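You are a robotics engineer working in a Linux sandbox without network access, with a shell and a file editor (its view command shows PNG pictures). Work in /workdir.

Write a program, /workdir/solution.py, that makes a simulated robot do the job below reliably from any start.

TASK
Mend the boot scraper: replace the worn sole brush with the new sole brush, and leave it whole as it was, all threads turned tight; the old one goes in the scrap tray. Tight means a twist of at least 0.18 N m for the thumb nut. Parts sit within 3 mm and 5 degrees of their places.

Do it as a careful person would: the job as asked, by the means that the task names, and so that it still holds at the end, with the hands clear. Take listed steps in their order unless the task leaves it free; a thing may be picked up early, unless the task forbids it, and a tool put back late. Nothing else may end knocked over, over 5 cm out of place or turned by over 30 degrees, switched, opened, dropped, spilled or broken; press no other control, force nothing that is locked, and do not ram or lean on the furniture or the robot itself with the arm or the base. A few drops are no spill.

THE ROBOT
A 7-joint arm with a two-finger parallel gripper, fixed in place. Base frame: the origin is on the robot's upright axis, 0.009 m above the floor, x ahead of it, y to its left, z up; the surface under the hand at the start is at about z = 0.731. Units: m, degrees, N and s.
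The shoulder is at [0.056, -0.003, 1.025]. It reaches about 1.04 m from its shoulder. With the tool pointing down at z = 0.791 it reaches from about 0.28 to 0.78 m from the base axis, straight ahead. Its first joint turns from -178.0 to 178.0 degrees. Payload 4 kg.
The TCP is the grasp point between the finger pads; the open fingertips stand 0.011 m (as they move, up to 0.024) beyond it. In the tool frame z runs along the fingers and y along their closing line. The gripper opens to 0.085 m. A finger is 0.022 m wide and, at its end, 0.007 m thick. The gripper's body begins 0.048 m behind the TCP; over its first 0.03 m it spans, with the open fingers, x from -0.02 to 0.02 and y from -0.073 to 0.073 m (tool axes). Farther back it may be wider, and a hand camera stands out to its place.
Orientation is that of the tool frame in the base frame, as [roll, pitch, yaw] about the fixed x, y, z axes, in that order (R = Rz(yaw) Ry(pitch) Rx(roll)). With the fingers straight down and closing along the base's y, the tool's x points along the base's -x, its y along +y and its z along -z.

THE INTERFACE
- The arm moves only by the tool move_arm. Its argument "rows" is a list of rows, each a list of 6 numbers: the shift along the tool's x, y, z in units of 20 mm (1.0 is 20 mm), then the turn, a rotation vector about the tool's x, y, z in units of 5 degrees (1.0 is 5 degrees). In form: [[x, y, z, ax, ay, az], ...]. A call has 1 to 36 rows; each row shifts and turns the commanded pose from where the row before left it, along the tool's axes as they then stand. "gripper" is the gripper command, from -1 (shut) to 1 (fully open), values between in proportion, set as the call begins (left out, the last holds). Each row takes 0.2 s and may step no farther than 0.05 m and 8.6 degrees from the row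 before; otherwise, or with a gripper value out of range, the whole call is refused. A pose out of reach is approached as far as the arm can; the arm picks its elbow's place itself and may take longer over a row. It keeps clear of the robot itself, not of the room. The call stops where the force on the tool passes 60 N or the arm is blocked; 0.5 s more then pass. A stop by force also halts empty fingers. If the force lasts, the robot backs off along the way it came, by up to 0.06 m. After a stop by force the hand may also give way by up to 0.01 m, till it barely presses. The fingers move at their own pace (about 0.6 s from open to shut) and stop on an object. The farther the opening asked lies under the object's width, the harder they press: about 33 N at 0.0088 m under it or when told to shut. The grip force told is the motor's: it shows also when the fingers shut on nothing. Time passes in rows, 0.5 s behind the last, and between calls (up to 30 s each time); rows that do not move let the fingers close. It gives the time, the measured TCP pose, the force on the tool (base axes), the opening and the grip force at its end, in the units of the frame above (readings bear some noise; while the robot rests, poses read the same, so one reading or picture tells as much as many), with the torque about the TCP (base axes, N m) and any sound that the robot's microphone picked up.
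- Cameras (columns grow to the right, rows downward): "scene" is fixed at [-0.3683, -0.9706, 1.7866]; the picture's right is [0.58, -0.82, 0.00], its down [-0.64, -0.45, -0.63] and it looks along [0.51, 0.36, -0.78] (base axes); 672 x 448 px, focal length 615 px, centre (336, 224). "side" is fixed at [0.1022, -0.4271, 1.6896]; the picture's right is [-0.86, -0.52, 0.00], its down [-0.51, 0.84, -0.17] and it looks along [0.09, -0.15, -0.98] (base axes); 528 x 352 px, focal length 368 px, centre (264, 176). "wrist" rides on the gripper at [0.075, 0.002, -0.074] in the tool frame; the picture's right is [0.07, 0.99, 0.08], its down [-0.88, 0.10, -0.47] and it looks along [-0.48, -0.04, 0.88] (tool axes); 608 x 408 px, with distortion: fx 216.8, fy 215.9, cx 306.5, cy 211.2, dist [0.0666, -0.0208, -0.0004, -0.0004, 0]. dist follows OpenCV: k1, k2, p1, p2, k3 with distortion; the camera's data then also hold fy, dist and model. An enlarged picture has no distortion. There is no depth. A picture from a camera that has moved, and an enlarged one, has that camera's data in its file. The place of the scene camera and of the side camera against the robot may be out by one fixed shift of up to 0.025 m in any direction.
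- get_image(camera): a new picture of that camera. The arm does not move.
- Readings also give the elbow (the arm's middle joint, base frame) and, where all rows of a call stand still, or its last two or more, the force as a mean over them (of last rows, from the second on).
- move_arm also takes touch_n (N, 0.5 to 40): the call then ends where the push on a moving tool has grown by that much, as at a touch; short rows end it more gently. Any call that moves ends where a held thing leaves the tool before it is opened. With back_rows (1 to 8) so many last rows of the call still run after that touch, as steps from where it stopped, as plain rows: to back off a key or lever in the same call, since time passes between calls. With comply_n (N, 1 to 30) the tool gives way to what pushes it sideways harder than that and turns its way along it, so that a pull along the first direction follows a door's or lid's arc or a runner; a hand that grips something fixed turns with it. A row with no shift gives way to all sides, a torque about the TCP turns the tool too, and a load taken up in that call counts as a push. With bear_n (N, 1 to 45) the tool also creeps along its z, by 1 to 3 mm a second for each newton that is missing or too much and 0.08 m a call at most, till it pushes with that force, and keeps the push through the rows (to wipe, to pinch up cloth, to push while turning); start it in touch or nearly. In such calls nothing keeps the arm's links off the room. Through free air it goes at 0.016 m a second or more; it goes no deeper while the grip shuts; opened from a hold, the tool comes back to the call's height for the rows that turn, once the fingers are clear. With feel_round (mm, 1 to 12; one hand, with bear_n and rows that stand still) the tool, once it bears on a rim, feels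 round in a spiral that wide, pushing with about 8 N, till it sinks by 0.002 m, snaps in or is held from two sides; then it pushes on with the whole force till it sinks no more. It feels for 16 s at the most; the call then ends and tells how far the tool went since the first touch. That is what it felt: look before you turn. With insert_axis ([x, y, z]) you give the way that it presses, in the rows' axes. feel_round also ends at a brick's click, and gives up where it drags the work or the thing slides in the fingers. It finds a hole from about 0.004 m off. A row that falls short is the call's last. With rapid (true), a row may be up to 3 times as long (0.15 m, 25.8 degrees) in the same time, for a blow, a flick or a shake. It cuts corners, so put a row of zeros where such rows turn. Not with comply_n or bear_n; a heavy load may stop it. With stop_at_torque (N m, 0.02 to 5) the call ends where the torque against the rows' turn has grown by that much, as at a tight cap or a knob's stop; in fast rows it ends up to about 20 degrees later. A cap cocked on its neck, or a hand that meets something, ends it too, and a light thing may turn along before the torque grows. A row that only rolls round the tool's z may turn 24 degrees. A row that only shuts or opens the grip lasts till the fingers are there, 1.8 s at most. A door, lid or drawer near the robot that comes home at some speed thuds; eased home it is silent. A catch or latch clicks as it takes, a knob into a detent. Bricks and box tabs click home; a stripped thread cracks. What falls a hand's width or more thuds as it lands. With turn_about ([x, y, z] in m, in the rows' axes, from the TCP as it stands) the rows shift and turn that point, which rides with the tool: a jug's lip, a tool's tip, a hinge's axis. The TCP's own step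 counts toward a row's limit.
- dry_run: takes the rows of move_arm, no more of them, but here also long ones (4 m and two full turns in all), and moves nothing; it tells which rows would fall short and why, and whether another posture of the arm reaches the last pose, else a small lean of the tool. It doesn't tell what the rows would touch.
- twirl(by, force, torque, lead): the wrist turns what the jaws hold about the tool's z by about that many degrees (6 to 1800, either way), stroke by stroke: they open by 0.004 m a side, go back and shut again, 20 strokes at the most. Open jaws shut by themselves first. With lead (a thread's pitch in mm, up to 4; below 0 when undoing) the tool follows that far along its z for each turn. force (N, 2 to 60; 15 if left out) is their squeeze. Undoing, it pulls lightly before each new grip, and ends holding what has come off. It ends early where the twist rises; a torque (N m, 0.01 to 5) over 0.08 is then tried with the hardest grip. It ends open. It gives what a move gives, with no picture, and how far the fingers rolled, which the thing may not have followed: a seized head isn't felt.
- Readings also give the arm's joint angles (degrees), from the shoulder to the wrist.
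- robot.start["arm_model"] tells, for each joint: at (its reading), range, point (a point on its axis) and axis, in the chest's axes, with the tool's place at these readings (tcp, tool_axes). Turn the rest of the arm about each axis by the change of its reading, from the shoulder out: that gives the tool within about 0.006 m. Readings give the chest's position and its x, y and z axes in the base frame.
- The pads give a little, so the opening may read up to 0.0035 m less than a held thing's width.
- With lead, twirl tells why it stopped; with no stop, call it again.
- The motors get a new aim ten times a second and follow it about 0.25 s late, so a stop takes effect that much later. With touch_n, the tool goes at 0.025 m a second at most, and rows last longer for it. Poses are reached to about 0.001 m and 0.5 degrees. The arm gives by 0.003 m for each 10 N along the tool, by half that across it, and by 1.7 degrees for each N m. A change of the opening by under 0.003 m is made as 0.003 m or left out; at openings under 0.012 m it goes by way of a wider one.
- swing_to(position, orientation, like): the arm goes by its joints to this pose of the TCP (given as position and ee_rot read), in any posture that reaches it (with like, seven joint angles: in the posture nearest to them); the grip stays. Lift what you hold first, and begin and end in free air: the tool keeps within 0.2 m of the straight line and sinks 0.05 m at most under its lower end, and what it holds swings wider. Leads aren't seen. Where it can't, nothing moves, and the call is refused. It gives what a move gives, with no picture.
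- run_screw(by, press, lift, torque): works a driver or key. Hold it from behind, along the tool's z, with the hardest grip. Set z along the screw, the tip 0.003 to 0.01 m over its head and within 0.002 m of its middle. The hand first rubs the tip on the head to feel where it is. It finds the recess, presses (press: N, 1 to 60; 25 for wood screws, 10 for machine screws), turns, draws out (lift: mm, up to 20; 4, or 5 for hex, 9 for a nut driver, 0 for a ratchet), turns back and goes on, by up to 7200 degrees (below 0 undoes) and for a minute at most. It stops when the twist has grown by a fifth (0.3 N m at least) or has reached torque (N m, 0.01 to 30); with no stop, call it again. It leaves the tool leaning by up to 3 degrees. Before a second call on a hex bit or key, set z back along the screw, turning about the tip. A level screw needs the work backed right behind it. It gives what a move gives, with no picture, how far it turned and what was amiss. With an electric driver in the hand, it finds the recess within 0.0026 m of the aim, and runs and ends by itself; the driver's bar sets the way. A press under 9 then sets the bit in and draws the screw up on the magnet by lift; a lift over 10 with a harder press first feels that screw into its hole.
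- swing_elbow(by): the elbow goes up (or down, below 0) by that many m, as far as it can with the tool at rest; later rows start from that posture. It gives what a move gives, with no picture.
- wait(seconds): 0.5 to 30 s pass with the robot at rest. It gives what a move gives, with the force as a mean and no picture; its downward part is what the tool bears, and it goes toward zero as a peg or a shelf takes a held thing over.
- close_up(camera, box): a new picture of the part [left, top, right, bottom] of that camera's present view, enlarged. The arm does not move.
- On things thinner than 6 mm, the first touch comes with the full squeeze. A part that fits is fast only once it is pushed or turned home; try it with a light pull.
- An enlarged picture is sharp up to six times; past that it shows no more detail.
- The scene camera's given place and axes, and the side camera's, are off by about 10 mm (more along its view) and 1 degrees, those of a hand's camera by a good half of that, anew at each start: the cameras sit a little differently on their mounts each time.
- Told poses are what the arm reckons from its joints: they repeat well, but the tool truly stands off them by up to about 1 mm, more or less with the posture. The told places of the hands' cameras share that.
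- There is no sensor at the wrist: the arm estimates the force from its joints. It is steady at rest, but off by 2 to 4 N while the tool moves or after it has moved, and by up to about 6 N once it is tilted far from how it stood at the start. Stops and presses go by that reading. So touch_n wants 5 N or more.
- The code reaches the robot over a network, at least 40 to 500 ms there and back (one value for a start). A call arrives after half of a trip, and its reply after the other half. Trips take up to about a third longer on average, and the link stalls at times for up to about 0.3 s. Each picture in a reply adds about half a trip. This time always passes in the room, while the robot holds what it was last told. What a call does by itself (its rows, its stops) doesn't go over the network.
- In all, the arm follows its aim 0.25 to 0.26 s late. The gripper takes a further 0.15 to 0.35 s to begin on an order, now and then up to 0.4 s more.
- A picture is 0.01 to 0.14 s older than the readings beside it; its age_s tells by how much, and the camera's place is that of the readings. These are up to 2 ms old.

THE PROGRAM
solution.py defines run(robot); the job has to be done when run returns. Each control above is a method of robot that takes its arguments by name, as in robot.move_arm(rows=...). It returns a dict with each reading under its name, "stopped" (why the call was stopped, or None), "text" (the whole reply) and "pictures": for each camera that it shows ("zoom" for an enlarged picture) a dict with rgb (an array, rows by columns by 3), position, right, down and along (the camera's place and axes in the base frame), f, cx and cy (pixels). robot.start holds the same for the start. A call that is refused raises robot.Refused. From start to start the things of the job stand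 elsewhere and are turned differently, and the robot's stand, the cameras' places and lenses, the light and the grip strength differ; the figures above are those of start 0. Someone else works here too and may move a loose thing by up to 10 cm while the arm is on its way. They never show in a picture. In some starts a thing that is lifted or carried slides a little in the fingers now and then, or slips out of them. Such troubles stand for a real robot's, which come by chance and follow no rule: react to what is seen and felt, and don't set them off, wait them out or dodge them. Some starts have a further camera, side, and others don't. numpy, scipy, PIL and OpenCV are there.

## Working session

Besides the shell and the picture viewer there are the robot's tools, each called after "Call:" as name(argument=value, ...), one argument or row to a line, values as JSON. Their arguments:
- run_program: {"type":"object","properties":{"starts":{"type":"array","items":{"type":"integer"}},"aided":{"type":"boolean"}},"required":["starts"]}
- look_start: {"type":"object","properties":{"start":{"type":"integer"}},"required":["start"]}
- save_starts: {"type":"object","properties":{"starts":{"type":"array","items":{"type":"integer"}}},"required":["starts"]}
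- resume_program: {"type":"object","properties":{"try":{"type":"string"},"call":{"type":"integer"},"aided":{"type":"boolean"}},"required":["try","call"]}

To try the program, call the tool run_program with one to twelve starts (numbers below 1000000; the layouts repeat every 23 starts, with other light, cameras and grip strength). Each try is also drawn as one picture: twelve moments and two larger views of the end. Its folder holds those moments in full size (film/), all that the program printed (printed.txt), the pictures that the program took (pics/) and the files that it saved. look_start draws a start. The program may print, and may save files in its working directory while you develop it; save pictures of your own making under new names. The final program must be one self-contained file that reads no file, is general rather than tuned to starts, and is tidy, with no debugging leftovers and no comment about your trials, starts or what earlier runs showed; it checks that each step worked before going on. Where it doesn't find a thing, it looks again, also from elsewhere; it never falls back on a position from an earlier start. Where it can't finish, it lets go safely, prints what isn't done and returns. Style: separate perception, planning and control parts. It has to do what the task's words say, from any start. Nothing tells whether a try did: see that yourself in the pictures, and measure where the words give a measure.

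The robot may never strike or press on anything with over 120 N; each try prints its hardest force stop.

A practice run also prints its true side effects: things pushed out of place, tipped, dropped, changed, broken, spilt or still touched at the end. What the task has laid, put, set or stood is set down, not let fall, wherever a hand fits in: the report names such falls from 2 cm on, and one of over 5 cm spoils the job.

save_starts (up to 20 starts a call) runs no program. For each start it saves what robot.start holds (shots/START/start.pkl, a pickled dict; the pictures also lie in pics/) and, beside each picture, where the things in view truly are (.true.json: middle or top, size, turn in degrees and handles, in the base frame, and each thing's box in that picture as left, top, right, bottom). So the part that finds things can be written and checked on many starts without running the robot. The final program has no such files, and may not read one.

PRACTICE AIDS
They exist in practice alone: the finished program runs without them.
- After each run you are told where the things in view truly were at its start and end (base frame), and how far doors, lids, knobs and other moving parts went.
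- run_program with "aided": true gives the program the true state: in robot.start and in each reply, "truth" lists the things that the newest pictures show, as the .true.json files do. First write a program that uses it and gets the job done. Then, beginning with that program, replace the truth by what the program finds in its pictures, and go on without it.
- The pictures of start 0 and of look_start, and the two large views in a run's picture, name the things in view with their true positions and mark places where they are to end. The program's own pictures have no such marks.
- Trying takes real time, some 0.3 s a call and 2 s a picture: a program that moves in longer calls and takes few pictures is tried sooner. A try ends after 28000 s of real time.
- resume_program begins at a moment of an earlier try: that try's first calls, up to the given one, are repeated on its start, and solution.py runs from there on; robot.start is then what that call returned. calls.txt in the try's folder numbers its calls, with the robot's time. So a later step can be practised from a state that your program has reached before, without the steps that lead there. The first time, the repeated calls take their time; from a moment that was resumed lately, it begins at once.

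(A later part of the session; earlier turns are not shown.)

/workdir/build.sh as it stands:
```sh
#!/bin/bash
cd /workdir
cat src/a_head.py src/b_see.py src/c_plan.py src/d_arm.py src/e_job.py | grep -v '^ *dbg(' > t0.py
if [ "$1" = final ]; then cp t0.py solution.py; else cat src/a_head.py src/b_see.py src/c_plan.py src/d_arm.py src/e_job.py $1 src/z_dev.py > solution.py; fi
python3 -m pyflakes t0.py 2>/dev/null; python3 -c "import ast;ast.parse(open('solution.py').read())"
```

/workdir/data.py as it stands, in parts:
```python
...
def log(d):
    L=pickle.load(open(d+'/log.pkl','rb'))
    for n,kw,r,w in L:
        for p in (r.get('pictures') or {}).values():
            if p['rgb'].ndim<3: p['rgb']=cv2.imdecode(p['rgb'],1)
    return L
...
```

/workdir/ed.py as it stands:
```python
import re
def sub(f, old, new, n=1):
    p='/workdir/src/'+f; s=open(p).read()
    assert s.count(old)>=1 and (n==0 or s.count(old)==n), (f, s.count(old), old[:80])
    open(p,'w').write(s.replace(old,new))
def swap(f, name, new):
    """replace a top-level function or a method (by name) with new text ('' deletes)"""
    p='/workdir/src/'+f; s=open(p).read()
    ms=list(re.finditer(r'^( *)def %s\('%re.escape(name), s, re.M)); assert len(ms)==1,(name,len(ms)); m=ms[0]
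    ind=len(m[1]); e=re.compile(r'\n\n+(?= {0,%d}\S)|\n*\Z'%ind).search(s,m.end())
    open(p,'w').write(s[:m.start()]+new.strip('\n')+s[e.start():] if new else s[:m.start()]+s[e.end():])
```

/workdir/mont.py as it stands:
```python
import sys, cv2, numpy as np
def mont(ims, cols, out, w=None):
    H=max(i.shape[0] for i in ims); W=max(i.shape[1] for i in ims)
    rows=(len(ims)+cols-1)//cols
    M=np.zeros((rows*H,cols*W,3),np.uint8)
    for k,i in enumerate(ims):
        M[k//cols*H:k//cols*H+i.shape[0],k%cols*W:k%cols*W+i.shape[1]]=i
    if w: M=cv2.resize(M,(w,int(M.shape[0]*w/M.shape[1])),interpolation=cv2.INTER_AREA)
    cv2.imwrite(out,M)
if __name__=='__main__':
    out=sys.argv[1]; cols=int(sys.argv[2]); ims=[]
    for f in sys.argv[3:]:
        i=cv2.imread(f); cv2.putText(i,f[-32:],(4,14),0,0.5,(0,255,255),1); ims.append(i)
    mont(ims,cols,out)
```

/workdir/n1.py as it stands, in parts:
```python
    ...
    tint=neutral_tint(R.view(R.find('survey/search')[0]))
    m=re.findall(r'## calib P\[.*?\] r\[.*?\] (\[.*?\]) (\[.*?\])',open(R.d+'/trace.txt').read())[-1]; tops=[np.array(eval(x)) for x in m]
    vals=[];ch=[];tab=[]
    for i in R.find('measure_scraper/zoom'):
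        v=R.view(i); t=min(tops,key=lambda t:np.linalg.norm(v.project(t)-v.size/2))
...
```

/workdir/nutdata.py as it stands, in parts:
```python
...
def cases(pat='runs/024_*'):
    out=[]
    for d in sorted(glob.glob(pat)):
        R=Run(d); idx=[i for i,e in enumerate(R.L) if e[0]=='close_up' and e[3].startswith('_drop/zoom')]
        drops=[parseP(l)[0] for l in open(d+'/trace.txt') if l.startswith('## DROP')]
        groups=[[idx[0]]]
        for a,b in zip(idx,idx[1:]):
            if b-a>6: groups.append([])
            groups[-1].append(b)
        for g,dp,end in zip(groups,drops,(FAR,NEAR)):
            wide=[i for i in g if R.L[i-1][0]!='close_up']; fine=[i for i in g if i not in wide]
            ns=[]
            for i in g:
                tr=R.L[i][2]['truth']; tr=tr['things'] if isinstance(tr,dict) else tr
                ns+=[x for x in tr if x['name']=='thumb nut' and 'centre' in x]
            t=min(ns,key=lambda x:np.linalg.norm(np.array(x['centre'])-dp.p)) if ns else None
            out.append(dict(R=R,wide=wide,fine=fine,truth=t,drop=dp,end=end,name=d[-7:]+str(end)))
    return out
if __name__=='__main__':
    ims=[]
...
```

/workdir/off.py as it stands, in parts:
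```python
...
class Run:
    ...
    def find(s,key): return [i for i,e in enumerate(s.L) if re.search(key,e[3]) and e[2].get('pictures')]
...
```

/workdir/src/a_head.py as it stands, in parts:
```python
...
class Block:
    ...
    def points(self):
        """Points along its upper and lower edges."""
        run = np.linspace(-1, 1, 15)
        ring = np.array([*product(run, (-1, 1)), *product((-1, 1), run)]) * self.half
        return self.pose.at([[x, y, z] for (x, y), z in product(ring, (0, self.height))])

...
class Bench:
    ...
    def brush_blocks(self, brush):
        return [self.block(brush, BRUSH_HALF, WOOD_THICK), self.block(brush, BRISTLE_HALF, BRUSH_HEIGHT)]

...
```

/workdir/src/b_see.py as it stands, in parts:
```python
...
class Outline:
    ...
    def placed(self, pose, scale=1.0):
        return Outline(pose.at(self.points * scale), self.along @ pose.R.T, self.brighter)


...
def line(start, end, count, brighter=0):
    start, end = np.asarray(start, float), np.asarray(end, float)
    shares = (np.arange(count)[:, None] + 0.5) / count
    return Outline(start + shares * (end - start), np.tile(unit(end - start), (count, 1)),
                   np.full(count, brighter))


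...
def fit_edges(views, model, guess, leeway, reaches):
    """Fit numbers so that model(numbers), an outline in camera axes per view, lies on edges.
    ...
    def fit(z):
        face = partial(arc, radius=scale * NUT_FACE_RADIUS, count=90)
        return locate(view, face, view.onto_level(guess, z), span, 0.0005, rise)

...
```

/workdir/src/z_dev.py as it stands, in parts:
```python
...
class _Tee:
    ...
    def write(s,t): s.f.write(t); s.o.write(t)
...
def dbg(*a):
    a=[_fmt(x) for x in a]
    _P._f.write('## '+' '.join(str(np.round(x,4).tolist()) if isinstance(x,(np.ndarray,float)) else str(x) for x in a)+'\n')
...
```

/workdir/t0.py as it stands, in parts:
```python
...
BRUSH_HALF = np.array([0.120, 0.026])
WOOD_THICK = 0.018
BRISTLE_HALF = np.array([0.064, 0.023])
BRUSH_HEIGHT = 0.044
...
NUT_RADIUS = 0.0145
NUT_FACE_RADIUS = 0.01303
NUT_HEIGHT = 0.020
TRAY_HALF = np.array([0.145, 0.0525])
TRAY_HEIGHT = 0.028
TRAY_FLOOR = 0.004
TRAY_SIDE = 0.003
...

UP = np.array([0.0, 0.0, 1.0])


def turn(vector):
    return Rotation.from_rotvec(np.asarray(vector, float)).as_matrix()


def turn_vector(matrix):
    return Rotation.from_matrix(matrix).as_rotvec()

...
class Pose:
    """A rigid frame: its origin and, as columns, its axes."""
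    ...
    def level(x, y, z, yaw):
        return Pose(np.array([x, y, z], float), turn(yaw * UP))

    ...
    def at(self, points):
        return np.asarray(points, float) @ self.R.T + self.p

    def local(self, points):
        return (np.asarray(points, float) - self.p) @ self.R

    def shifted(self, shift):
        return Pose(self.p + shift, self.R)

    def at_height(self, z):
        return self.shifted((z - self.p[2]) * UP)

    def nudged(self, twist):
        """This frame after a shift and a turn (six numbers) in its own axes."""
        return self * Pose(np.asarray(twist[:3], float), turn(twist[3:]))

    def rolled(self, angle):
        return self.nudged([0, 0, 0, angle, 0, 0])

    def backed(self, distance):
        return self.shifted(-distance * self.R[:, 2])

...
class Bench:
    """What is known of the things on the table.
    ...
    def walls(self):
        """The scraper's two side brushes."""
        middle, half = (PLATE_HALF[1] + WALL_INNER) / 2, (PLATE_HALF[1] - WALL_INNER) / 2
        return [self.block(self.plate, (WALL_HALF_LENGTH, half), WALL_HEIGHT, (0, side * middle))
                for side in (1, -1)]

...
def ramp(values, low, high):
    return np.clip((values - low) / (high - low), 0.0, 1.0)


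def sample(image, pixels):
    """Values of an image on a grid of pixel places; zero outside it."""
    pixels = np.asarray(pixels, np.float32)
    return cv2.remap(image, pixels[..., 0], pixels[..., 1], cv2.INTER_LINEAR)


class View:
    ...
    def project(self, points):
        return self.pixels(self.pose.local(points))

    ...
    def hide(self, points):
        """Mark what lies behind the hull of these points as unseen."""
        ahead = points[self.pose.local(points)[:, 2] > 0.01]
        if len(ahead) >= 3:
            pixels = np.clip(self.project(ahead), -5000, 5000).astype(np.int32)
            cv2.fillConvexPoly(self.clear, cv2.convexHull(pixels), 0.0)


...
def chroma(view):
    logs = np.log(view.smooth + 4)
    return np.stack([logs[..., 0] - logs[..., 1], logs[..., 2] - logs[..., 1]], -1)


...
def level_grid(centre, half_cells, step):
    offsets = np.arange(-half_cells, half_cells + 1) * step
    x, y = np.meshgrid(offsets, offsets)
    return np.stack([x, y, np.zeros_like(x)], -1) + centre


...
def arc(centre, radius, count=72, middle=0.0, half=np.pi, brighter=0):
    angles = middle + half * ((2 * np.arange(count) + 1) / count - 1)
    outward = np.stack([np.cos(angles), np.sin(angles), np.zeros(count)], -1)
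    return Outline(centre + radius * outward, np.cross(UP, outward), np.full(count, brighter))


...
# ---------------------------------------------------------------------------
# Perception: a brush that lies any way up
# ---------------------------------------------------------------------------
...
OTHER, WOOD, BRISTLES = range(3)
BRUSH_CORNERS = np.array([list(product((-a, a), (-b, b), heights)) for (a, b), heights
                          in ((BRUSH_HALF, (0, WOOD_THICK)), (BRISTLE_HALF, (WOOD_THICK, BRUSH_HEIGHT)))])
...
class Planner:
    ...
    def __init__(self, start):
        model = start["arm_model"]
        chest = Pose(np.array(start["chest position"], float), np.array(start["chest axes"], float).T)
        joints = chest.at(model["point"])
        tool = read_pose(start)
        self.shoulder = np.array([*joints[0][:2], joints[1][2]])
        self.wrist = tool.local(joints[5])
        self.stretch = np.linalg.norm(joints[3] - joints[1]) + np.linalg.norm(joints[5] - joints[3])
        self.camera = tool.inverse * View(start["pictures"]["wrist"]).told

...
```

View /workdir/v/a.png

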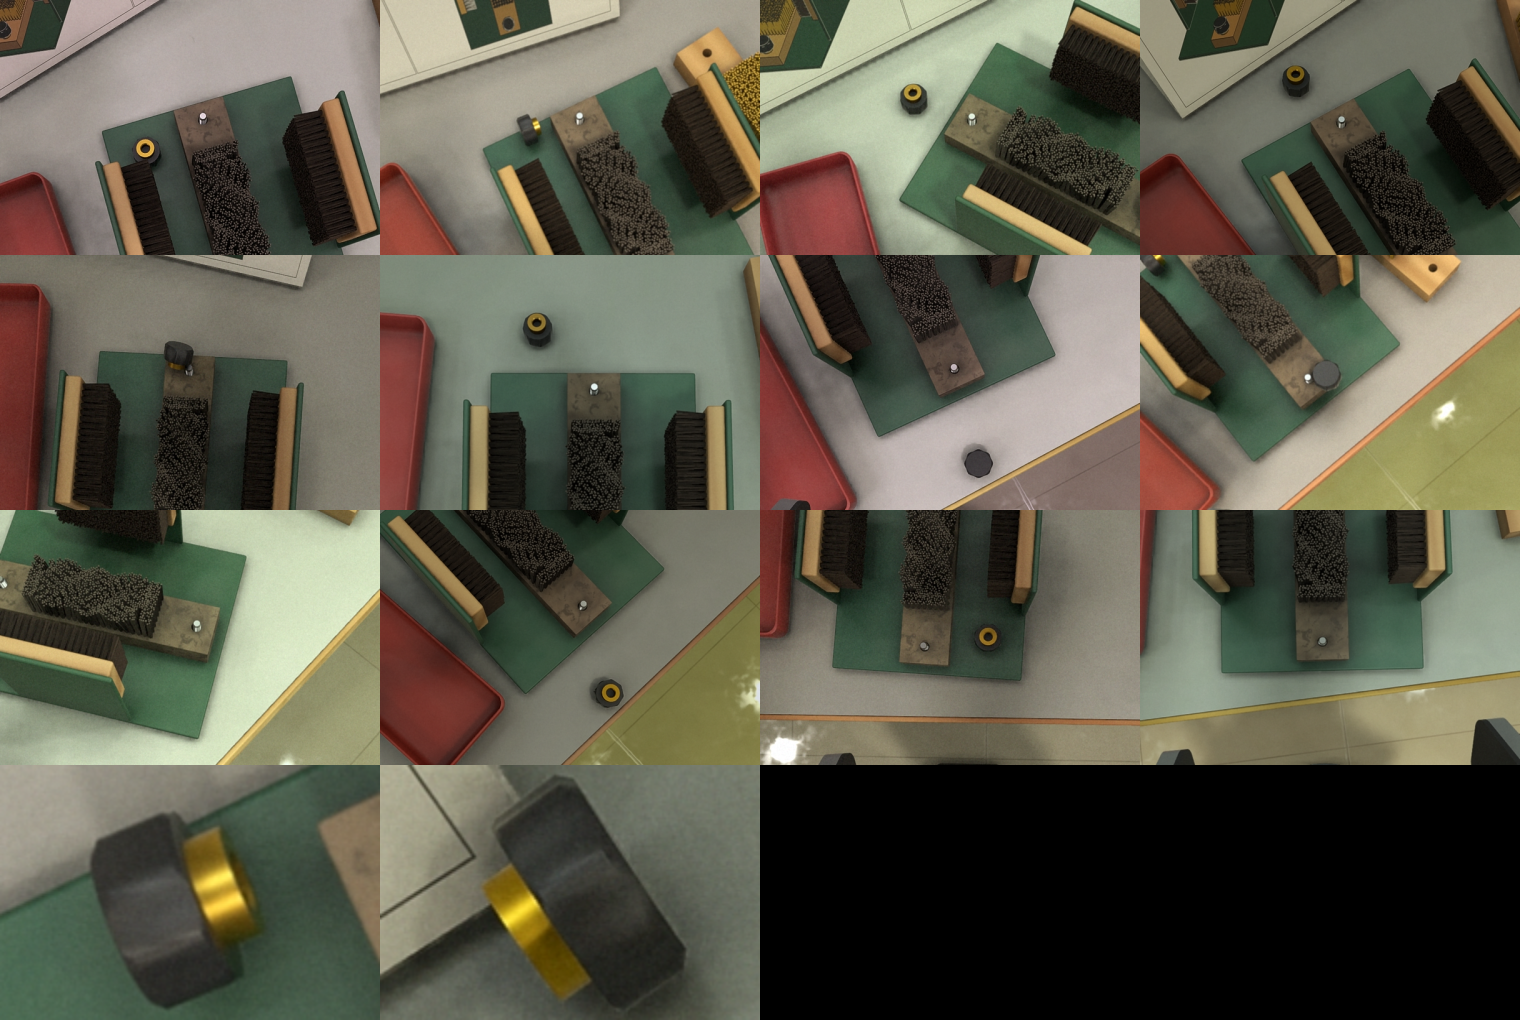

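```bash
cd /workdir && python3 - <<'E'
import data,numpy as np
L=data.log('runs/024_start0'); print(L[0][2]['arm_model']['range'])
from ed import *
s=open('src/b_see.py').read()
i=s.index('# Perception: a brush that lies any way up')
s=s[:i]+'''# Perception: a brush or a nut that lies any way up
# ---------------------------------------------------------------------------

COLOUR_CELLS = (50, 50, 30)
COLOUR_ORIGIN = np.array([-0.8, -2.0, 0.0])
COLOUR_STEPS = np.array([0.04, 0.05, 1 / 7])
OTHER, LOWER, UPPER = range(3)


def colour_cells(view):
    """Each pixel's cell in a histogram over tint and brightness."""
    colours = np.dstack([chroma(view), np.log(view.smooth.max(2) / 4 + 1)])
    cells = ((colours - COLOUR_ORIGIN) / COLOUR_STEPS).astype(int)
    return np.ravel_multi_index(np.moveaxis(cells, -1, 0), COLOUR_CELLS, mode="clip")


def colour_shares(cells):
    """A histogram with wide skirts, so that shaded or sunlit faces count as well."""
    counts = np.bincount(cells, minlength=np.prod(COLOUR_CELLS)).reshape(COLOUR_CELLS) / max(len(cells), 1)
    return sum(gaussian_filter(counts, (width, width, 2 * width)) for width in (0.7, 2.5)).ravel() + 1e-9


def brassiness(cast):
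    """How much tints, less the picture's cast, look like brass (-1 to 1)."""
    red, blue = np.moveaxis(cast, -1, 0)
    return 2 * ramp(red, -0.05, 0.05) * ramp(red, 0.6, 0.45) * ramp(blue, -0.4, -0.7) - 1


class Look:
    """The look of a thing with a lower and an upper convex part, learnt from (view, pose) pairs.

    colours says for each part how far each colour speaks for it (-1 to 1).
    """

    def __init__(self, shape, sightings):
        self.shape = shape
        samples = [[], [], []]
        for view, pose in sightings:
            cells, parts = colour_cells(view), np.zeros(view.clear.shape, np.uint8)
            window, covered = self.parts(view, pose)
            parts[window] = covered
            for part in (OTHER, LOWER, UPPER):
                samples[part].append(cells[cv2.erode((parts == part) * view.clear, np.ones((5, 5))) > 0])
        shares = [colour_shares(np.concatenate(cells)) for cells in samples]
        other = 2 * shares[OTHER] + 1e-5
        self.colours = {part: (shares[part] - other) / (shares[part] + other) for part in (LOWER, UPPER)}

    def parts(self, view, pose):
        """The window of a picture that the thing covers, and which of its parts shows at each pixel there."""
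        corners = np.clip(np.round(view.project(pose.at(self.shape))), -5000, 5000).astype(int)
        low, high = (np.clip(edge, 0, view.size - 1) for edge in (corners.min((0, 1)), corners.max((0, 1))))
        parts = np.zeros((high - low + 1)[::-1], np.uint8)
        from_above = pose.local(view.pose.p)[2] > self.shape[0, :, 2].max()
        for part in (LOWER, UPPER) if from_above else (UPPER, LOWER):
            cv2.fillConvexPoly(parts, cv2.convexHull((corners[part - 1] - low).astype(np.int32)), part)
        return np.s_[low[1]:high[1] + 1, low[0]:high[0] + 1], parts

    def evidence(self, view):
        """The view, and for each part how far each of its pixels speaks for it."""
        cells = colour_cells(view)
        return view, {part: cv2.dilate(table[cells], np.ones((3, 3))) * view.clear
                      for part, table in self.colours.items()}

    def support(self, pose, evidence):
        """The evidence at each pixel that the thing would cover in this pose."""
        found = []
        for view, maps in evidence:
            window, parts = self.parts(view, pose)
            found += [maps[part][window][parts == part] for part in maps]
        return np.concatenate(found)

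    def likeliest(self, evidence, guess, shift, angles):
        """The best supported pose within a shift, and angles about its own axes, of a guess."""
        joint = Pose(self.shape[0, :, 2].max() * UP, np.eye(3))
        span = np.array([shift] * 3 + list(angles))

        def pose(twist):
            return (guess * joint).nudged(twist) * joint.inverse

        return pose(differential_evolution(lambda twist: -self.support(pose(twist), evidence).sum(),
                                           np.column_stack([-span, span]), popsize=8, maxiter=100, tol=0.001,
                                           mutation=(0.4, 0.9), recombination=0.9, polish=False, seed=0).x)


def brush_is_at(brush, look, views):
    """Whether the views show a brush in this pose, rather than beside it or not at all."""
    evidence = [look.evidence(view) for view in views]
    here, *beside = (look.support(brush.shifted(turn(brush.yaw * UP) @ [along, aside, 0]), evidence)
                     for along, aside in ((0, 0), (0.04, 0), (-0.04, 0), (0, 0.02), (0, -0.02)))
    area = max(np.count_nonzero(here), len(here) / 2, 1)
    dbg('match', np.array([f.sum() / area for f in [here, *beside]]))
    return here.sum() > max(0.25 * area, *(found.sum() - 0.05 * area for found in beside))


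def find_stray_brush(look, views, centre):
    """The likeliest pose of a brush that is somewhere over the table round a point."""
    evidence = [look.evidence(view) for view in views]
    space = np.array([level_grid(centre + height * UP, 20, 0.01) for height in np.arange(0, 0.16, 0.01)])
    bristly = np.mean([[sample(maps[UPPER], view.project(level)) for level in space] for view, maps in evidence], 0)
    middle = space.reshape(-1, 3)[np.argmax(gaussian_filter(np.maximum(bristly, 0) ** 2, 2.0, mode="constant"))]
    fits = [look.likeliest(evidence, Pose.level(*middle, yaw).rolled(roll).backed(WOOD_THICK), 0.06, [1.0] * 3)
            for roll, yaw in np.radians(list(product((0, 90, 180, 270), (0, 90))))]
    return look.likeliest(evidence, max(fits, key=lambda fit: look.support(fit, evidence).sum()), 0.02, [0.3] * 3)


def find_stray_nut(look, views, centre, span):
    """The pose of a thumb nut that lies within span of a point on the table, or None."""
    evidence = [look.evidence(view) for view in views]
    space = np.array([level_grid(centre + height * UP, int(span / 0.003), 0.003) for height in (0.012, 0.024, 0.04)])
    like = np.mean([[sample(np.maximum(*maps.values()), view.project(level)) for level in space]
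                    for view, maps in evidence], 0)
    blobs = gaussian_filter(np.maximum(like, 0), (0, 2.5, 2.5)) - gaussian_filter(np.maximum(like, 0), (0, 5, 5))
    fits = []
    for _ in range(3):
        middle = space.reshape(-1, 3)[np.argmax(blobs)]
        blobs[np.linalg.norm((space - middle)[..., :2], axis=-1) < 0.02] = -1
        fits += [look.likeliest(evidence, Pose.level(*middle, 0).rolled(roll), 0.014, [2.0, 2.0, 0.4])
                 for roll in (0, np.pi)]

    def distinctness(nut):
        here, *beside = (look.support(nut.shifted(shift), evidence)
                         for shift in [np.zeros(3), *arc(np.zeros(3), 2 * NUT_RADIUS, 8).points])
        return (here.sum() - max(np.percentile([found.sum() for found in beside], 75), 0)) / max(len(here), 1)

    dbg('stray nut', *fits, np.array([distinctness(fit) for fit in fits]))
    best = max(fits, key=distinctness)
    return best if distinctness(best) > 0.3 else None
'''
open('src/b_see.py','w').write(s)
sub('a_head.py','''NUT_HEIGHT = 0.020
''','''NUT_HEIGHT = 0.020
KNOB_HEIGHT = 0.014
COLLAR_RADIUS = 0.009
''')
sub('a_head.py','''UP = np.array([0.0, 0.0, 1.0])
''','''UP = np.array([0.0, 0.0, 1.0])

# Corners of the lower and of the upper part. A nut's frame lies in the middle of its knob.
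BRUSH_SHAPE = np.array([list(product((-a, a), (-b, b), heights)) for (a, b), heights
                        in ((BRUSH_HALF, (0, WOOD_THICK)), (BRISTLE_HALF, (WOOD_THICK, BRUSH_HEIGHT)))])
NUT_SHAPE = np.array([[(radius * np.cos(angle), radius * np.sin(angle), KNOB_HEIGHT / 2 - depth)
                       for angle, depth in product(np.arange(8) * np.pi / 4, depths)] for radius, depths
                      in ((COLLAR_RADIUS, (NUT_HEIGHT, KNOB_HEIGHT)), (NUT_RADIUS, (KNOB_HEIGHT, 0)))])
''')
E
sed -i 's/BRUSH_CORNERS/BRUSH_SHAPE/' off.py
cat > n2.py <<'E'
import sys,time
from nutdata import *
import t0
src=''.join(open('src/'+f).read() for f in ('a_head.py','b_see.py'))
got=[]
exec(src[src.index('def find_stray_nut'):],dict(vars(t0),dbg=lambda *a:got.append(a)),globals())
def nut_look(R):
    m=re.findall(r'## calib P\[.*?\] r\[.*?\] (\[.*?\]) (\[.*?\])',open(R.d+'/trace.txt').read())[-1]; tops=[np.array(eval(x)) for x in m]
    S=[]
    for i in R.find('measure_scraper/zoom'):
        v=R.view(i); t=min(tops,key=lambda t:np.linalg.norm(v.project(t)-v.size/2))
        S.append((v,Pose(t-R.scale*KNOB_HEIGHT/2*UP,np.eye(3))))
    look=Look(R.scale*NUT_SHAPE,S)
    tint=np.median([sample(chroma(v),v.project(p.p[None,None]))[0,0] for v,p in S],0)
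    look.colours[LOWER]=brassiness((np.indices(COLOUR_CELLS).reshape(3,-1).T*COLOUR_STEPS+COLOUR_ORIGIN)[:,:2]-tint)
    return look
if __name__=='__main__':
  ims=[]
  for c in cases()[int(sys.argv[1])::2]:
    R=c['R']; look=nut_look(R); b=Bench(); b.plate=R.plate; b.scale=R.scale
    views=[R.view(i) for i in c['wide']]
    for v in views:
        for w in b.walls(): v.hide(w.points)
    t=time.time(); nut=find_stray_nut(look,views,c['drop'].at_height(b.table_z).p,0.15)
    T=c['truth']; d=got[-1][-1]; best=got[-1][1+d.argmax()]
    print(c['name'],len(views),d.round(2),'tilt',round(np.degrees(np.arccos(best.R[2,2]))),T and T['tilt'],'err',T and (1000*(best.at([0,0,-.003])-T['centre'])).round(1),'%.0fs'%(time.time()-t),flush=True)
    v,m=look.evidence(views[0]); ims.append(cv2.resize(np.dstack([np.clip(m[UPPER]*127+128,0,255),np.clip(m[UPPER]*127+128,0,255),np.clip(m[LOWER]*255,0,255)]).astype(np.uint8),(304,204)))
  mont.mont(ims,4,'v/e%s.png'%sys.argv[1])
E
./build.sh; export OMP_NUM_THREADS=1; python3 n2.py 0 > /tmp/a0 & python3 n2.py 1 > /tmp/a1; wait; cat /tmp/a0 /tmp/a1
```

```text
[[-175.0, 175.0], [-126.0, 126.0], [-175.0, 175.0], [2.0, 145.0], [-175.0, 175.0], [-117.0, 117.0], [-175.0, 175.0]]
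_start01 4 [ 0.48  0.55 -0.3  -0.3  -0.29 -0.3 ] tilt 178 180 err [ 2.1 -0.2  3. ] 4s
_start11 4 [0.61 0.62 0.05 0.1  0.3  0.28] tilt 98 90 err [-0.4 -0.7  1.7] 5s
start101 4 [ 0.75  0.79  0.11 -0.04 -0.66 -0.65] tilt 172 180 err [-1.7  0.8  0.6] 5s
start111 4 [ 0.8   0.83  0.03  0.06 -0.03  0.04] tilt 170 180 err [-0.2  1.8  2.2] 4s
start131 4 [0.7  0.59 0.21 0.24 0.25 0.24] tilt 48 47 err [ 0.3 -0.5  0.3] 4s
start151 4 [ 0.68  0.71  0.45  0.04 -0.02 -0.03] tilt 171 180 err [-1.1  1.5 -1.6] 5s
_start21 4 [0.44 0.48 0.31 0.34 0.06 0.07] tilt 176 180 err [0.  0.3 2. ] 4s
_start31 4 [-0.09 -0.12 -0.12 -0.14  0.09  0.09] tilt 95 0 err [138.5  32.8 -23.6] 5s
_start51 4 [0.87 0.81 0.3  0.29 0.11 0.11] tilt 17 0 err [-3.2  2.3  1.6] 5s
_start61 4 [0.42 0.45 0.25 0.24 0.22 0.16] tilt 176 180 err [-0.1  0.7  4.1] 5s
_start81 4 [0.4  0.43 0.52 0.51 0.52 0.56] tilt 94 None err None 5s
_start91 4 [ 0.7   0.69 -0.16 -0.04 -0.01  0.06] tilt 107 90 err [-0.  -0.3  0.3] 6s
_start0-1 4 [0.9  0.88 0.08 0.06 0.06 0.06] tilt 13 0 err [ 2.2 -0.9 -0.5] 4s
_start1-1 4 [ 0.74  0.7  -0.73  0.    0.21  0.19] tilt 8 0 err [-0.6 -0.3  0.2] 4s
start10-1 4 [-0.68 -0.68 -0.15 -0.15 -0.12 -0.12] tilt 43 90 err [ 52.  -52.8   1.9] 5s
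start11-1 4 [0.74 0.77 0.5  0.5  0.51 0.48] tilt 170 180 err [1.8 1.2 3.4] 4s
start13-1 4 [0.58 0.65 0.1  0.1  0.11 0.1 ] tilt 178 180 err [-0.4 -0.3  4.5] 5s
start15-1 4 [-0.55 -0.6  -0.56 -0.58 -0.6  -0.6 ] tilt 92 180 err [-345.8  -77.1  -19.6] 4s
_start2-1 4 [-0.47 -0.43 -0.16 -0.33 -0.49 -0.46] tilt 93 180 err [ 15.7 346.8  -6.5] 5s
_start3-1 4 [ 0.56  0.53  0.7   0.69 -0.64 -0.75] tilt 101 95 err [ 0.1 -0.3  1. ] 5s
_start5-1 4 [0.55 0.51 0.66 0.69 0.63 0.64] tilt 172 180 err [-1.3 -0.2  2.1] 4s
_start6-1 4 [0.73 0.74 0.32 0.31 0.31 0.26] tilt 163 180 err [1.7 1.2 4.8] 5s
_start8-1 4 [0.78 0.75 0.34 0.34 0.21 0.13] tilt 10 0 err [ 0.9 -0.   0.1] 4s
_start9-1 4 [ 0.76  0.75  0.48  0.4  -0.21 -0.24] tilt 15 0 err [-2.6  1.1 -1.1] 4s
```

```bash
cd /workdir && python3 - <<'E'
from ed import *
swap('b_see.py','find_stray_nut','''
def fit_nut(look, views, guess):
    """A nut's pose from its edges near a guess, and the share of its outline that is found."""
    def silhouette(view, nut):
        from_above = nut.local(view.pose.p)[2] > 0
        edges = []
        for part in look.shape[int(from_above):]:
            hull = cv2.convexHull(view.project(nut.at(part)).astype(np.float32), returnPoints=False).ravel()
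            edges += [line(a, b, int(np.linalg.norm(b - a) / 0.002) + 1)
                      for a, b in zip(part[hull], part[np.roll(hull, 1)])]
        return sum(edges[1:], edges[0])

    nut = guess
    for reaches in ([6.0, 4.0], [4.0, 3.0], [3.0, 2.5]):
        outlines = [silhouette(view, nut) for view in views]
        twist, on_edge, seen = fit_edges(
            views, lambda twist: [outline.placed(view.pose.inverse * nut.nudged(twist))
                                  for view, outline in zip(views, outlines)],
            np.zeros(6), np.repeat([0.01, 0.5], 3), reaches)
        nut = nut.nudged(twist)
    on_edge, seen = np.concatenate(on_edge), np.concatenate(seen)
    return nut, on_edge.sum() / max(seen.sum(), len(seen) / 2)


def find_stray_nut(look, views, centre, span):
    """The pose of a thumb nut that lies within span of a point on the table, or None."""
    evidence = [look.evidence(view) for view in views]
    space = np.array([level_grid(centre + height * UP, int(span / 0.003), 0.003) for height in (0.012, 0.024, 0.04)])
    like = np.mean([[sample(np.maximum(*maps.values()), view.project(level)) for level in space]
                    for view, maps in evidence], 0)
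    blobs = gaussian_filter(np.maximum(like, 0), (0, 2.5, 2.5)) - gaussian_filter(np.maximum(like, 0), (0, 5, 5))
    fits = []
    for _ in range(3):
        middle = space.reshape(-1, 3)[np.argmax(blobs)]
        blobs[np.linalg.norm((space - middle)[..., :2], axis=-1) < 0.02] = -1
        guesses = [look.likeliest(evidence, Pose.level(*middle, 0).rolled(roll), 0.014, [2.0, 2.0, 0.4])
                   for roll in (0, np.pi)]
        fits.append(fit_nut(look, views, max(guesses, key=lambda guess: look.support(guess, evidence).sum())))
    dbg('stray nut', *[f[0] for f in fits], np.array([look.support(f[0], evidence).mean() for f in fits]), np.array([f[1] for f in fits]))
    nut, share = max(fits, key=lambda fit: fit[1])
    return nut if share > 0.7 else None
''')
sub('a_head.py','np.arange(8) * np.pi / 4','np.arange(16) * np.pi / 8')
sub('a_head.py','(NUT_RADIUS, (KNOB_HEIGHT, 0))','(KNOB_RADIUS, (KNOB_HEIGHT, 0))')
sub('a_head.py','KNOB_HEIGHT = 0.014\n','KNOB_RADIUS = 0.0135\nKNOB_HEIGHT = 0.014\n')
E
sed -i "s/d.round(2),'tilt'/d.round(2),got[-1][-2].round(2),'tilt'/" n2.py
./build.sh; export OMP_NUM_THREADS=1; python3 n2.py 0 > /tmp/a0 & python3 n2.py 1 > /tmp/a1; wait; cat /tmp/a0 /tmp/a1; python3 mont.py v/a.png 1 v/e0.png v/e1.png
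```

```text
_start01 4 [0.68 0.32 0.31] [ 0.57 -0.33 -0.32] tilt 179 180 err [ 1.9 -0.5  1.9] 5s
_start11 4 [0.62 0.7  0.64] [0.58 0.12 0.31] tilt 112 90 err [-171.6 -135.1    4. ] 5s
start101 4 [0.71 0.33 0.41] [ 0.79  0.08 -0.72] tilt 176 180 err [-1.2  0.6  1.8] 4s
start111 4 [0.72 0.47 0.25] [0.85 0.14 0.27] tilt 178 180 err [-0.2  1.1  1.9] 4s
start131 4 [0.66 0.35 0.38] [0.69 0.36 0.28] tilt 47 47 err [-0.1 -1.2  0.9] 5s
start151 4 [0.69 0.53 0.18] [ 0.72  0.62 -0.04] tilt 176 180 err [-0.8  1.   0.4] 5s
_start21 4 [0.66 0.7  0.16] [0.44 0.46 0.02] tilt 177 180 err [-0.3 -0.3 -0.9] 4s
_start31 4 [0.33 0.27 0.16] [-0.13 -0.14  0.07] tilt 89 0 err [266.   44.1 -42.3] 5s
_start51 4 [0.71 0.26 0.19] [0.87 0.41 0.08] tilt 6 0 err [-2.   1.   0.2] 4s
_start61 4 [0.66 0.28 0.19] [0.45 0.14 0.35] tilt 175 180 err [0.  0.4 2.2] 5s
_start81 4 [0.8  0.64 0.59] [0.43 0.47 0.41] tilt 175 None err None 6s
_start91 4 [0.66 0.71 0.74] [0.67 0.02 0.02] tilt 114 90 err [-134.7   65.8   15.1] 6s
_start0-1 4 [0.67 0.04 0.34] [0.91 0.05 0.11] tilt 15 0 err [ 1.2 -1.1  0.3] 4s
_start1-1 4 [0.73 0.   0.2 ] [0.75  nan 0.18] tilt 5 0 err [-1.3  0.8  0.3] 4s
start10-1 4 [0.36 0.65 0.68] [-0.74 -0.21 -0.17] tilt 36 90 err [ 51.8 -53.6   2.4] 5s
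start11-1 4 [0.79 0.37 0.45] [0.78 0.49 0.49] tilt 178 180 err [0.7 1.1 2.3] 5s
start13-1 4 [0.79 0.36 0.26] [0.69 0.2  0.18] tilt 178 180 err [-0.5 -0.4  2.5] 5s
start15-1 4 [0.4  0.39 0.48] [-0.58 -0.6  -0.59] tilt 91 180 err [-188.3 -290.7  -11.1] 5s
_start2-1 4 [0.53 0.08 0.21] [-0.43 -0.69 -0.48] tilt 92 180 err [-221.7   89.6  -22. ] 6s
_start3-1 4 [0.55 0.76 0.27] [ 0.5   0.7  -0.64] tilt 96 95 err [-0.3 -0.8  0. ] 6s
_start5-1 4 [0.53 0.66 0.55] [0.46 0.7  0.48] tilt 177 180 err [-2.   0.4  2.6] 5s
_start6-1 4 [0.65 0.29 0.19] [0.77 0.48 0.39] tilt 176 180 err [0.2 1.1 3.7] 6s
_start8-1 4 [0.82 0.47 0.17] [0.81 0.34 0.2 ] tilt 1 0 err [-0.2  0.5 -1.7] 5s
_start9-1 4 [0.79 0.38 0.34] [ 0.78  0.26 -0.24] tilt 12 0 err [-2.9  1.6 -0.5] 5s<string>:15: RuntimeWarning: Mean of empty slice.
numpy/_core/_methods.py:144: RuntimeWarning: invalid value encountered in scalar divide
  ret = ret.dtype.type(ret / rcount)
```

View /workdir/v/a.png

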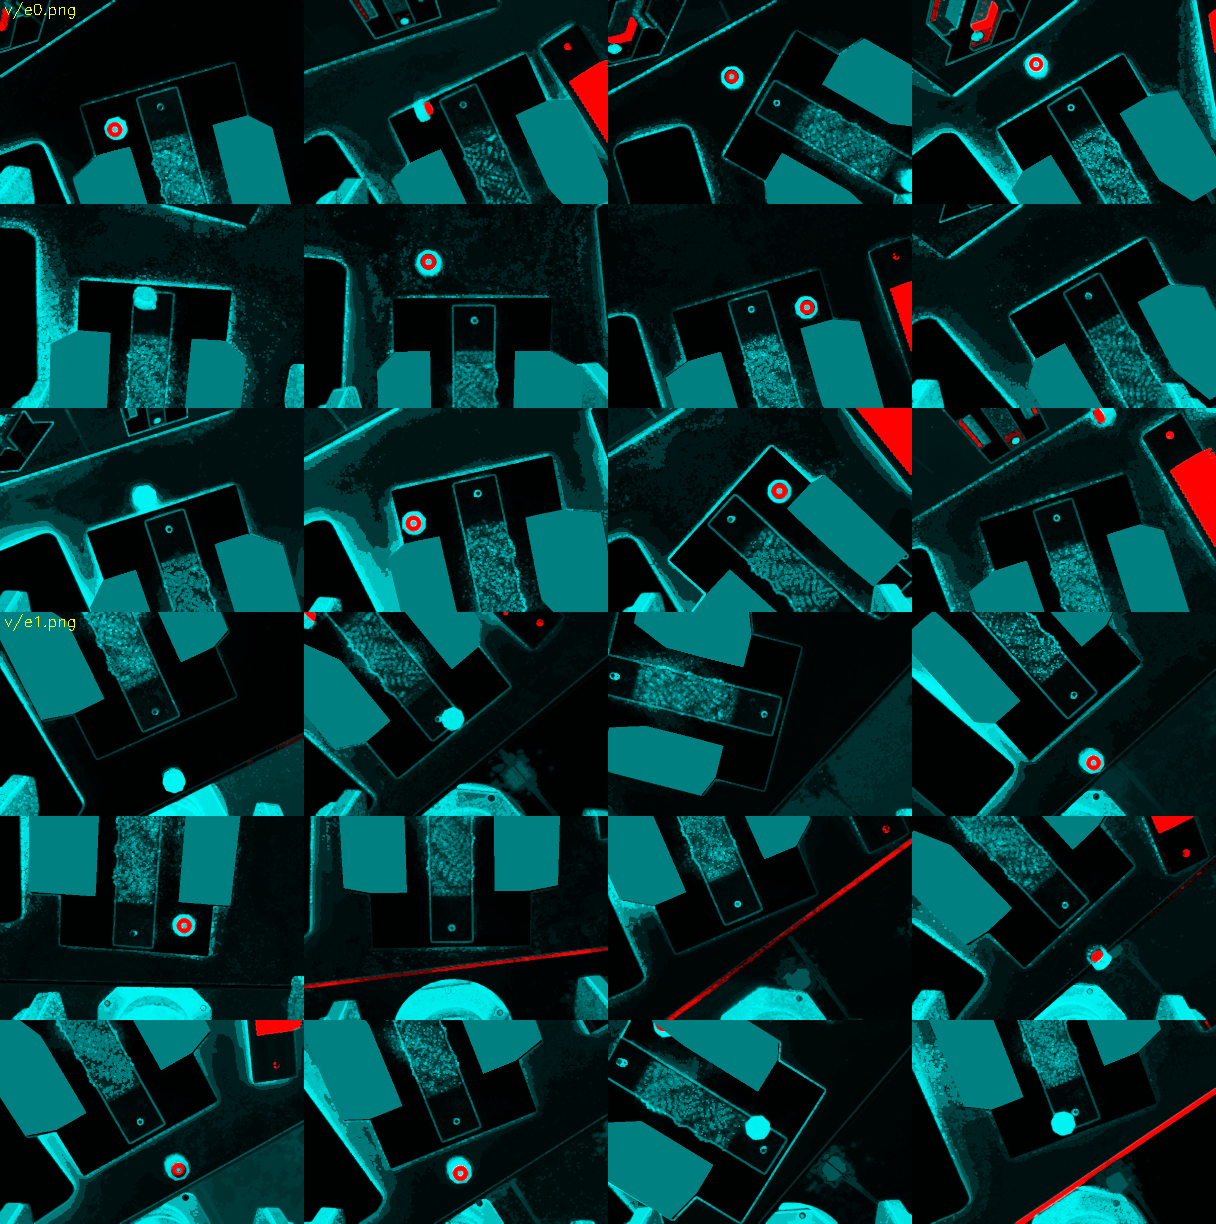

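```bash
cd /workdir && python3 - <<'E'
from ed import *
swap('b_see.py','fit_nut','')
swap('b_see.py','find_stray_nut','''
def find_stray_nut(look, views, centre, span):
    """The pose of a thumb nut that lies within span of a point on the table, or None."""
    evidence = [look.evidence(view) for view in views]
    space = np.array([level_grid(centre + height * UP, int(span / 0.003), 0.003) for height in (0.012, 0.024, 0.04)])
    like = np.mean([[sample(np.maximum(*maps.values()), view.project(level)) for level in space]
                    for view, maps in evidence], 0)
    like = gaussian_filter(like, (0, 2, 2))
    beside = [np.roll(like, shift, (1, 2)) for shift in arc(np.zeros(3), 9.5, 12).points[:, :2].astype(int)]
    blobs = like - np.sort(beside, axis=0)[-4:].mean(0)
    dbg('stray nut', blobs, space)
    if blobs.max() < 0.5:
        return None
    middle = Pose.level(*space.reshape(-1, 3)[np.argmax(blobs)], 0)
    fits = [look.likeliest(evidence, middle.rolled(roll), 0.014, [2.0, 2.0, 0.0]) for roll in (0, np.pi)]
    return max(fits, key=lambda fit: look.support(fit, evidence).sum())
''')
sub('a_head.py','np.arange(16) * np.pi / 8','np.arange(12) * np.pi / 6')
sub('a_head.py','(KNOB_RADIUS, (KNOB_HEIGHT, 0))','(NUT_RADIUS, (KNOB_HEIGHT, 0))')
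sub('a_head.py','KNOB_RADIUS = 0.0135\n','')
s=open('n2.py').read()
i=s.index("        for w in b.walls()")
s=s[:i]+'''        for w in [*b.walls(),b.brush_blocks(b.seat)[1]]: v.hide(w.points)
    t=time.time(); nut=find_stray_nut(look,views,c['drop'].at_height(b.table_z).p,0.15)
    T=c['truth']; _,blobs,space=got[-1]; m=space.reshape(-1,3)[blobs.argmax()]; second=blobs[np.linalg.norm(space-m,axis=-1)>0.035].max()
    print(c['name'],'%.2f %.2f'%(blobs.max(),second),'tilt',nut and round(np.degrees(np.arccos(nut.R[2,2]))),T and T['tilt'],'err',T and nut and (1000*(nut.at([0,0,-.003])-T['centre'])).round(1),'%.0fs'%(time.time()-t),nut and round(look.support(nut,[look.evidence(v) for v in views]).mean(),2),flush=True)
'''
open('n2.py','w').write(s)
E
./build.sh; export OMP_NUM_THREADS=1; python3 n2.py 0 > /tmp/a0 & python3 n2.py 1 > /tmp/a1; wait; cat /tmp/a0 /tmp/a1
```

```text
_start01 1.40 0.22 tilt 175 180 err [ 1.9 -0.   2.8] 1s 0.52
_start11 1.35 0.71 tilt 94 90 err [-0.1 -0.3  1.5] 1s 0.61
start101 1.63 0.31 tilt 175 180 err [-1.3  0.8  0.5] 1s 0.8
start111 1.43 0.71 tilt 174 180 err [-0.4  1.6  2.2] 1s 0.84
start131 1.34 0.23 tilt 50 47 err [ 0.5 -0.6  0.2] 1s 0.69
start151 1.55 0.27 tilt 175 180 err [-0.9  0.8 -0.4] 1s 0.72
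_start21 1.09 0.42 tilt 174 180 err [-0.4  0.   1.7] 1s 0.46
_start31 0.35 0.26 tilt None 0 err None 0s None
_start51 1.15 0.28 tilt 37 0 err [-1.1  0.5  2.3] 1s 0.86
_start61 0.78 0.30 tilt 170 180 err [0.4 1.  5. ] 1s 0.44
_start81 0.89 0.84 tilt 94 None err None 1s 0.52
_start91 1.00 0.84 tilt 145 90 err [-103.5   74.2   -0.2] 2s -0.01
_start0-1 1.43 0.18 tilt 45 0 err [ 1.5  1.6 -0.3] 1s 0.87
_start1-1 1.40 0.20 tilt 4 0 err [-0.6  0.3 -0.2] 1s 0.71
start10-1 0.44 0.28 tilt None 90 err None 0s None
start11-1 1.47 0.42 tilt 169 180 err [1.6 1.4 3.6] 1s 0.79
start13-1 1.51 0.32 tilt 176 180 err [-0.5 -0.2  3.7] 1s 0.65
start15-1 0.31 0.28 tilt None 180 err None 0s None
_start2-1 0.37 0.35 tilt None 180 err None 0s None
_start3-1 1.38 0.81 tilt 101 95 err [-0.1 -0.6  0.1] 1s 0.69
_start5-1 1.49 0.90 tilt 171 180 err [-1.2 -0.4  2.6] 1s 0.7
_start6-1 1.53 0.31 tilt 163 180 err [1.6 0.5 2.8] 1s 0.76
_start8-1 0.98 0.42 tilt 7 0 err [ 0.3  0.1 -1.6] 1s 0.65
_start9-1 1.50 0.40 tilt 4 0 err [-1.8 -0.1 -1.8] 1s 0.75
```

```bash
cd /workdir && python3 - <<'E'
from ed import *
swap('b_see.py','find_stray_nut','''
def find_stray_nut(look, views, centre, span):
    """The pose of a thumb nut that stands or lies within span of a point on the table, or None."""
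    evidence = [look.evidence(view) for view in views]
    space = np.array([level_grid(centre + height * UP, int(span / 0.003), 0.003) for height in (0.012, 0.024, 0.04)])
    like = np.array([[sample(np.maximum(*maps.values()), view.project(level)) for level in space]
                     for view, maps in evidence])
    like = gaussian_filter(like.sum(0) / np.maximum(np.count_nonzero(like, 0), 2), (0, 2, 2))
    beside = [np.roll(like, shift, (1, 2)) for shift in arc(np.zeros(3), 9.5, 12).points[:, :2].astype(int)]
    contrast = like - np.sort(beside, axis=0)[-4:].mean(0)
    fits = []
    for _ in range(3):
        middle = Pose.level(*space.reshape(-1, 3)[np.argmax(contrast)], 0)
        for roll, swing in np.radians([(0, 0), (90, 180), (180, 0)]):
            nut = look.likeliest(evidence, middle.rolled(roll), 0.014, [0, swing, 0])
            support = look.support(nut, evidence)
            fits.append((contrast.max() * support.sum() / max(np.count_nonzero(support), len(support) / 2, 1), nut))
        contrast[np.linalg.norm((space - middle.p)[..., :2], axis=-1) < 0.03] = 0
    dbg('stray nut', np.array([fit[0] for fit in fits]), max(fits, key=lambda fit: fit[0])[1])
    score, nut = max(fits, key=lambda fit: fit[0])
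    return nut if score > 0.4 else None
''')
s=open('n2.py').read()
i=s.index("    T=c['truth']")
s=s[:i]+'''    T=c['truth']; _,sc,nut=got[-1]
    print(c['name'],sc.round(1),'%.2f'%sc.max(),'tilt',round(np.degrees(np.arccos(nut.R[2,2].clip(-1,1)))),T and T['tilt'],'err',T and nut and (1000*(nut.at([0,0,-.003])-T['centre'])).round(1),'%.0fs'%(time.time()-t),flush=True)
'''
open('n2.py','w').write(s)
E
./build.sh; export OMP_NUM_THREADS=1; python3 n2.py 0 > /tmp/a0 & python3 n2.py 1 > /tmp/a1; wait; cat /tmp/a0 /tmp/a1
```

```text
_start01 [ 0.1  0.1  0.9  0.   0.   0.  -0.1 -0.1 -0.2] 0.93 tilt 180 180 err [ 1.8 -0.2  2.4] 2s
_start11 [ 0.2  0.8 -0.1 -0.3  0.1 -0.  -0.2 -0.2 -0.2] 0.79 tilt 90 90 err [ 0.4 -0.4  2. ] 3s
start101 [ 0.4  0.5  1.3  0.   0.   0.  -0.1 -0.1 -0.2] 1.29 tilt 180 180 err [-1.3  0.3  0.7] 2s
start111 [ 0.5  0.6  1.2 -0.3  0.1  0.   0.2  0.3  0.1] 1.18 tilt 180 180 err [-0.2  1.1  2.4] 2s
start131 [ 0.7  0.6 -0.2  0.2  0.1  0.  -0.  -0.  -0.1] 0.74 tilt 0 47 err [ 1.8  0.3 -2.5] 3s
start151 [ 0.2  0.4  1.1 -0.1 -0.1 -0.2  0.   0.   0. ] 1.10 tilt 180 180 err [-0.6  1.4 -0.9] 2s
_start21 [-0.   0.1  0.7 -0.5  0.  -0.1 -0.1 -0.1 -0.2] 0.73 tilt 180 180 err [0.  0.1 1.5] 3s
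_start31 [-0.  -0.  -0.2  0.   0.   0.  -0.  -0.1 -0.1] 0.00 tilt 0 0 err [ 234.9 -221.   -24.1] 2s
_start51 [ 1.   0.7  0.2  0.3  0.3  0.1  0.   0.  -0.1] 1.00 tilt 0 0 err [-2.2  1.7 -0.3] 3s
_start61 [ 0.1  0.2  0.7  0.2  0.1 -0.   0.1  0.1 -0.1] 0.66 tilt 180 180 err [0.1 0.8 3.7] 3s
_start81 [-0.1  0.   0.7 -0.3  0.2 -0.1  0.   0.2  0. ] 0.72 tilt 180 None err None 3s
_start91 [-0.5 -0.2 -0.1  0.1  0.6  0.3 -0.4 -0.3 -0.3] 0.64 tilt 90 90 err [-1.  -1.   0.6] 3s
_start0-1 [ 1.3  0.9  0.2  0.   0.   0.  -0.  -0.  -0.1] 1.27 tilt 0 0 err [ 1.8 -0.4 -1.6] 2s
_start1-1 [ 1.   0.7 -0.   0.   0.   0.   0.1  0.  -0.1] 0.99 tilt 0 0 err [-0.2  0.2 -0.1] 3s
start10-1 [ 0.   0.   0.   0.   0.   0.  -0.1 -0.1 -0.1] 0.00 tilt 0 90 err [-95.4  52.3  -8.1] 1s
start11-1 [ 0.3  0.5  1.1  0.3  0.2  0.1  0.1  0.1 -0.1] 1.14 tilt 180 180 err [1.1 1.5 3.1] 3s
start13-1 [0.1 0.2 1.  0.1 0.1 0.1 0.1 0.1 0. ] 1.02 tilt 180 180 err [-0.4 -0.3  4.2] 3s
start15-1 [-0.3 -0.2 -0.2 -0.2 -0.2 -0.2 -0.2 -0.2 -0.2] -0.17 tilt 90 180 err [-223.1 -243.6  -12.7] 2s
_start2-1 [-0.4 -0.2 -0.2 -0.1 -0.1 -0.2 -0.3 -0.2 -0.2] -0.13 tilt 90 180 err [ 88.8 260.2 -19.9] 3s
_start3-1 [0.2 0.9 0.3 0.  0.5 0.  0.  0.  0. ] 0.87 tilt 90 95 err [-0.8  0.2  0.5] 2s
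_start5-1 [ 0.2  0.4  1.  -0.9  0.5 -0.9  0.3  0.2  0.1] 1.01 tilt 180 180 err [-1.6 -0.3  2.8] 3s
_start6-1 [0.3 0.5 1.2 0.  0.  0.  0.1 0.1 0. ] 1.15 tilt 180 180 err [0.2 0.7 4.1] 2s
_start8-1 [ 0.8  0.6  0.1 -0.   0.5  0.4  0.1  0.1 -0.1] 0.78 tilt 0 0 err [ 0.2  0.6 -1.7] 2s
_start9-1 [ 1.1  0.8  0.  -0.3 -0.2 -0.2 -0.1 -0.1 -0.2] 1.13 tilt 0 0 err [-1.9  0.1 -2.1] 3s
```

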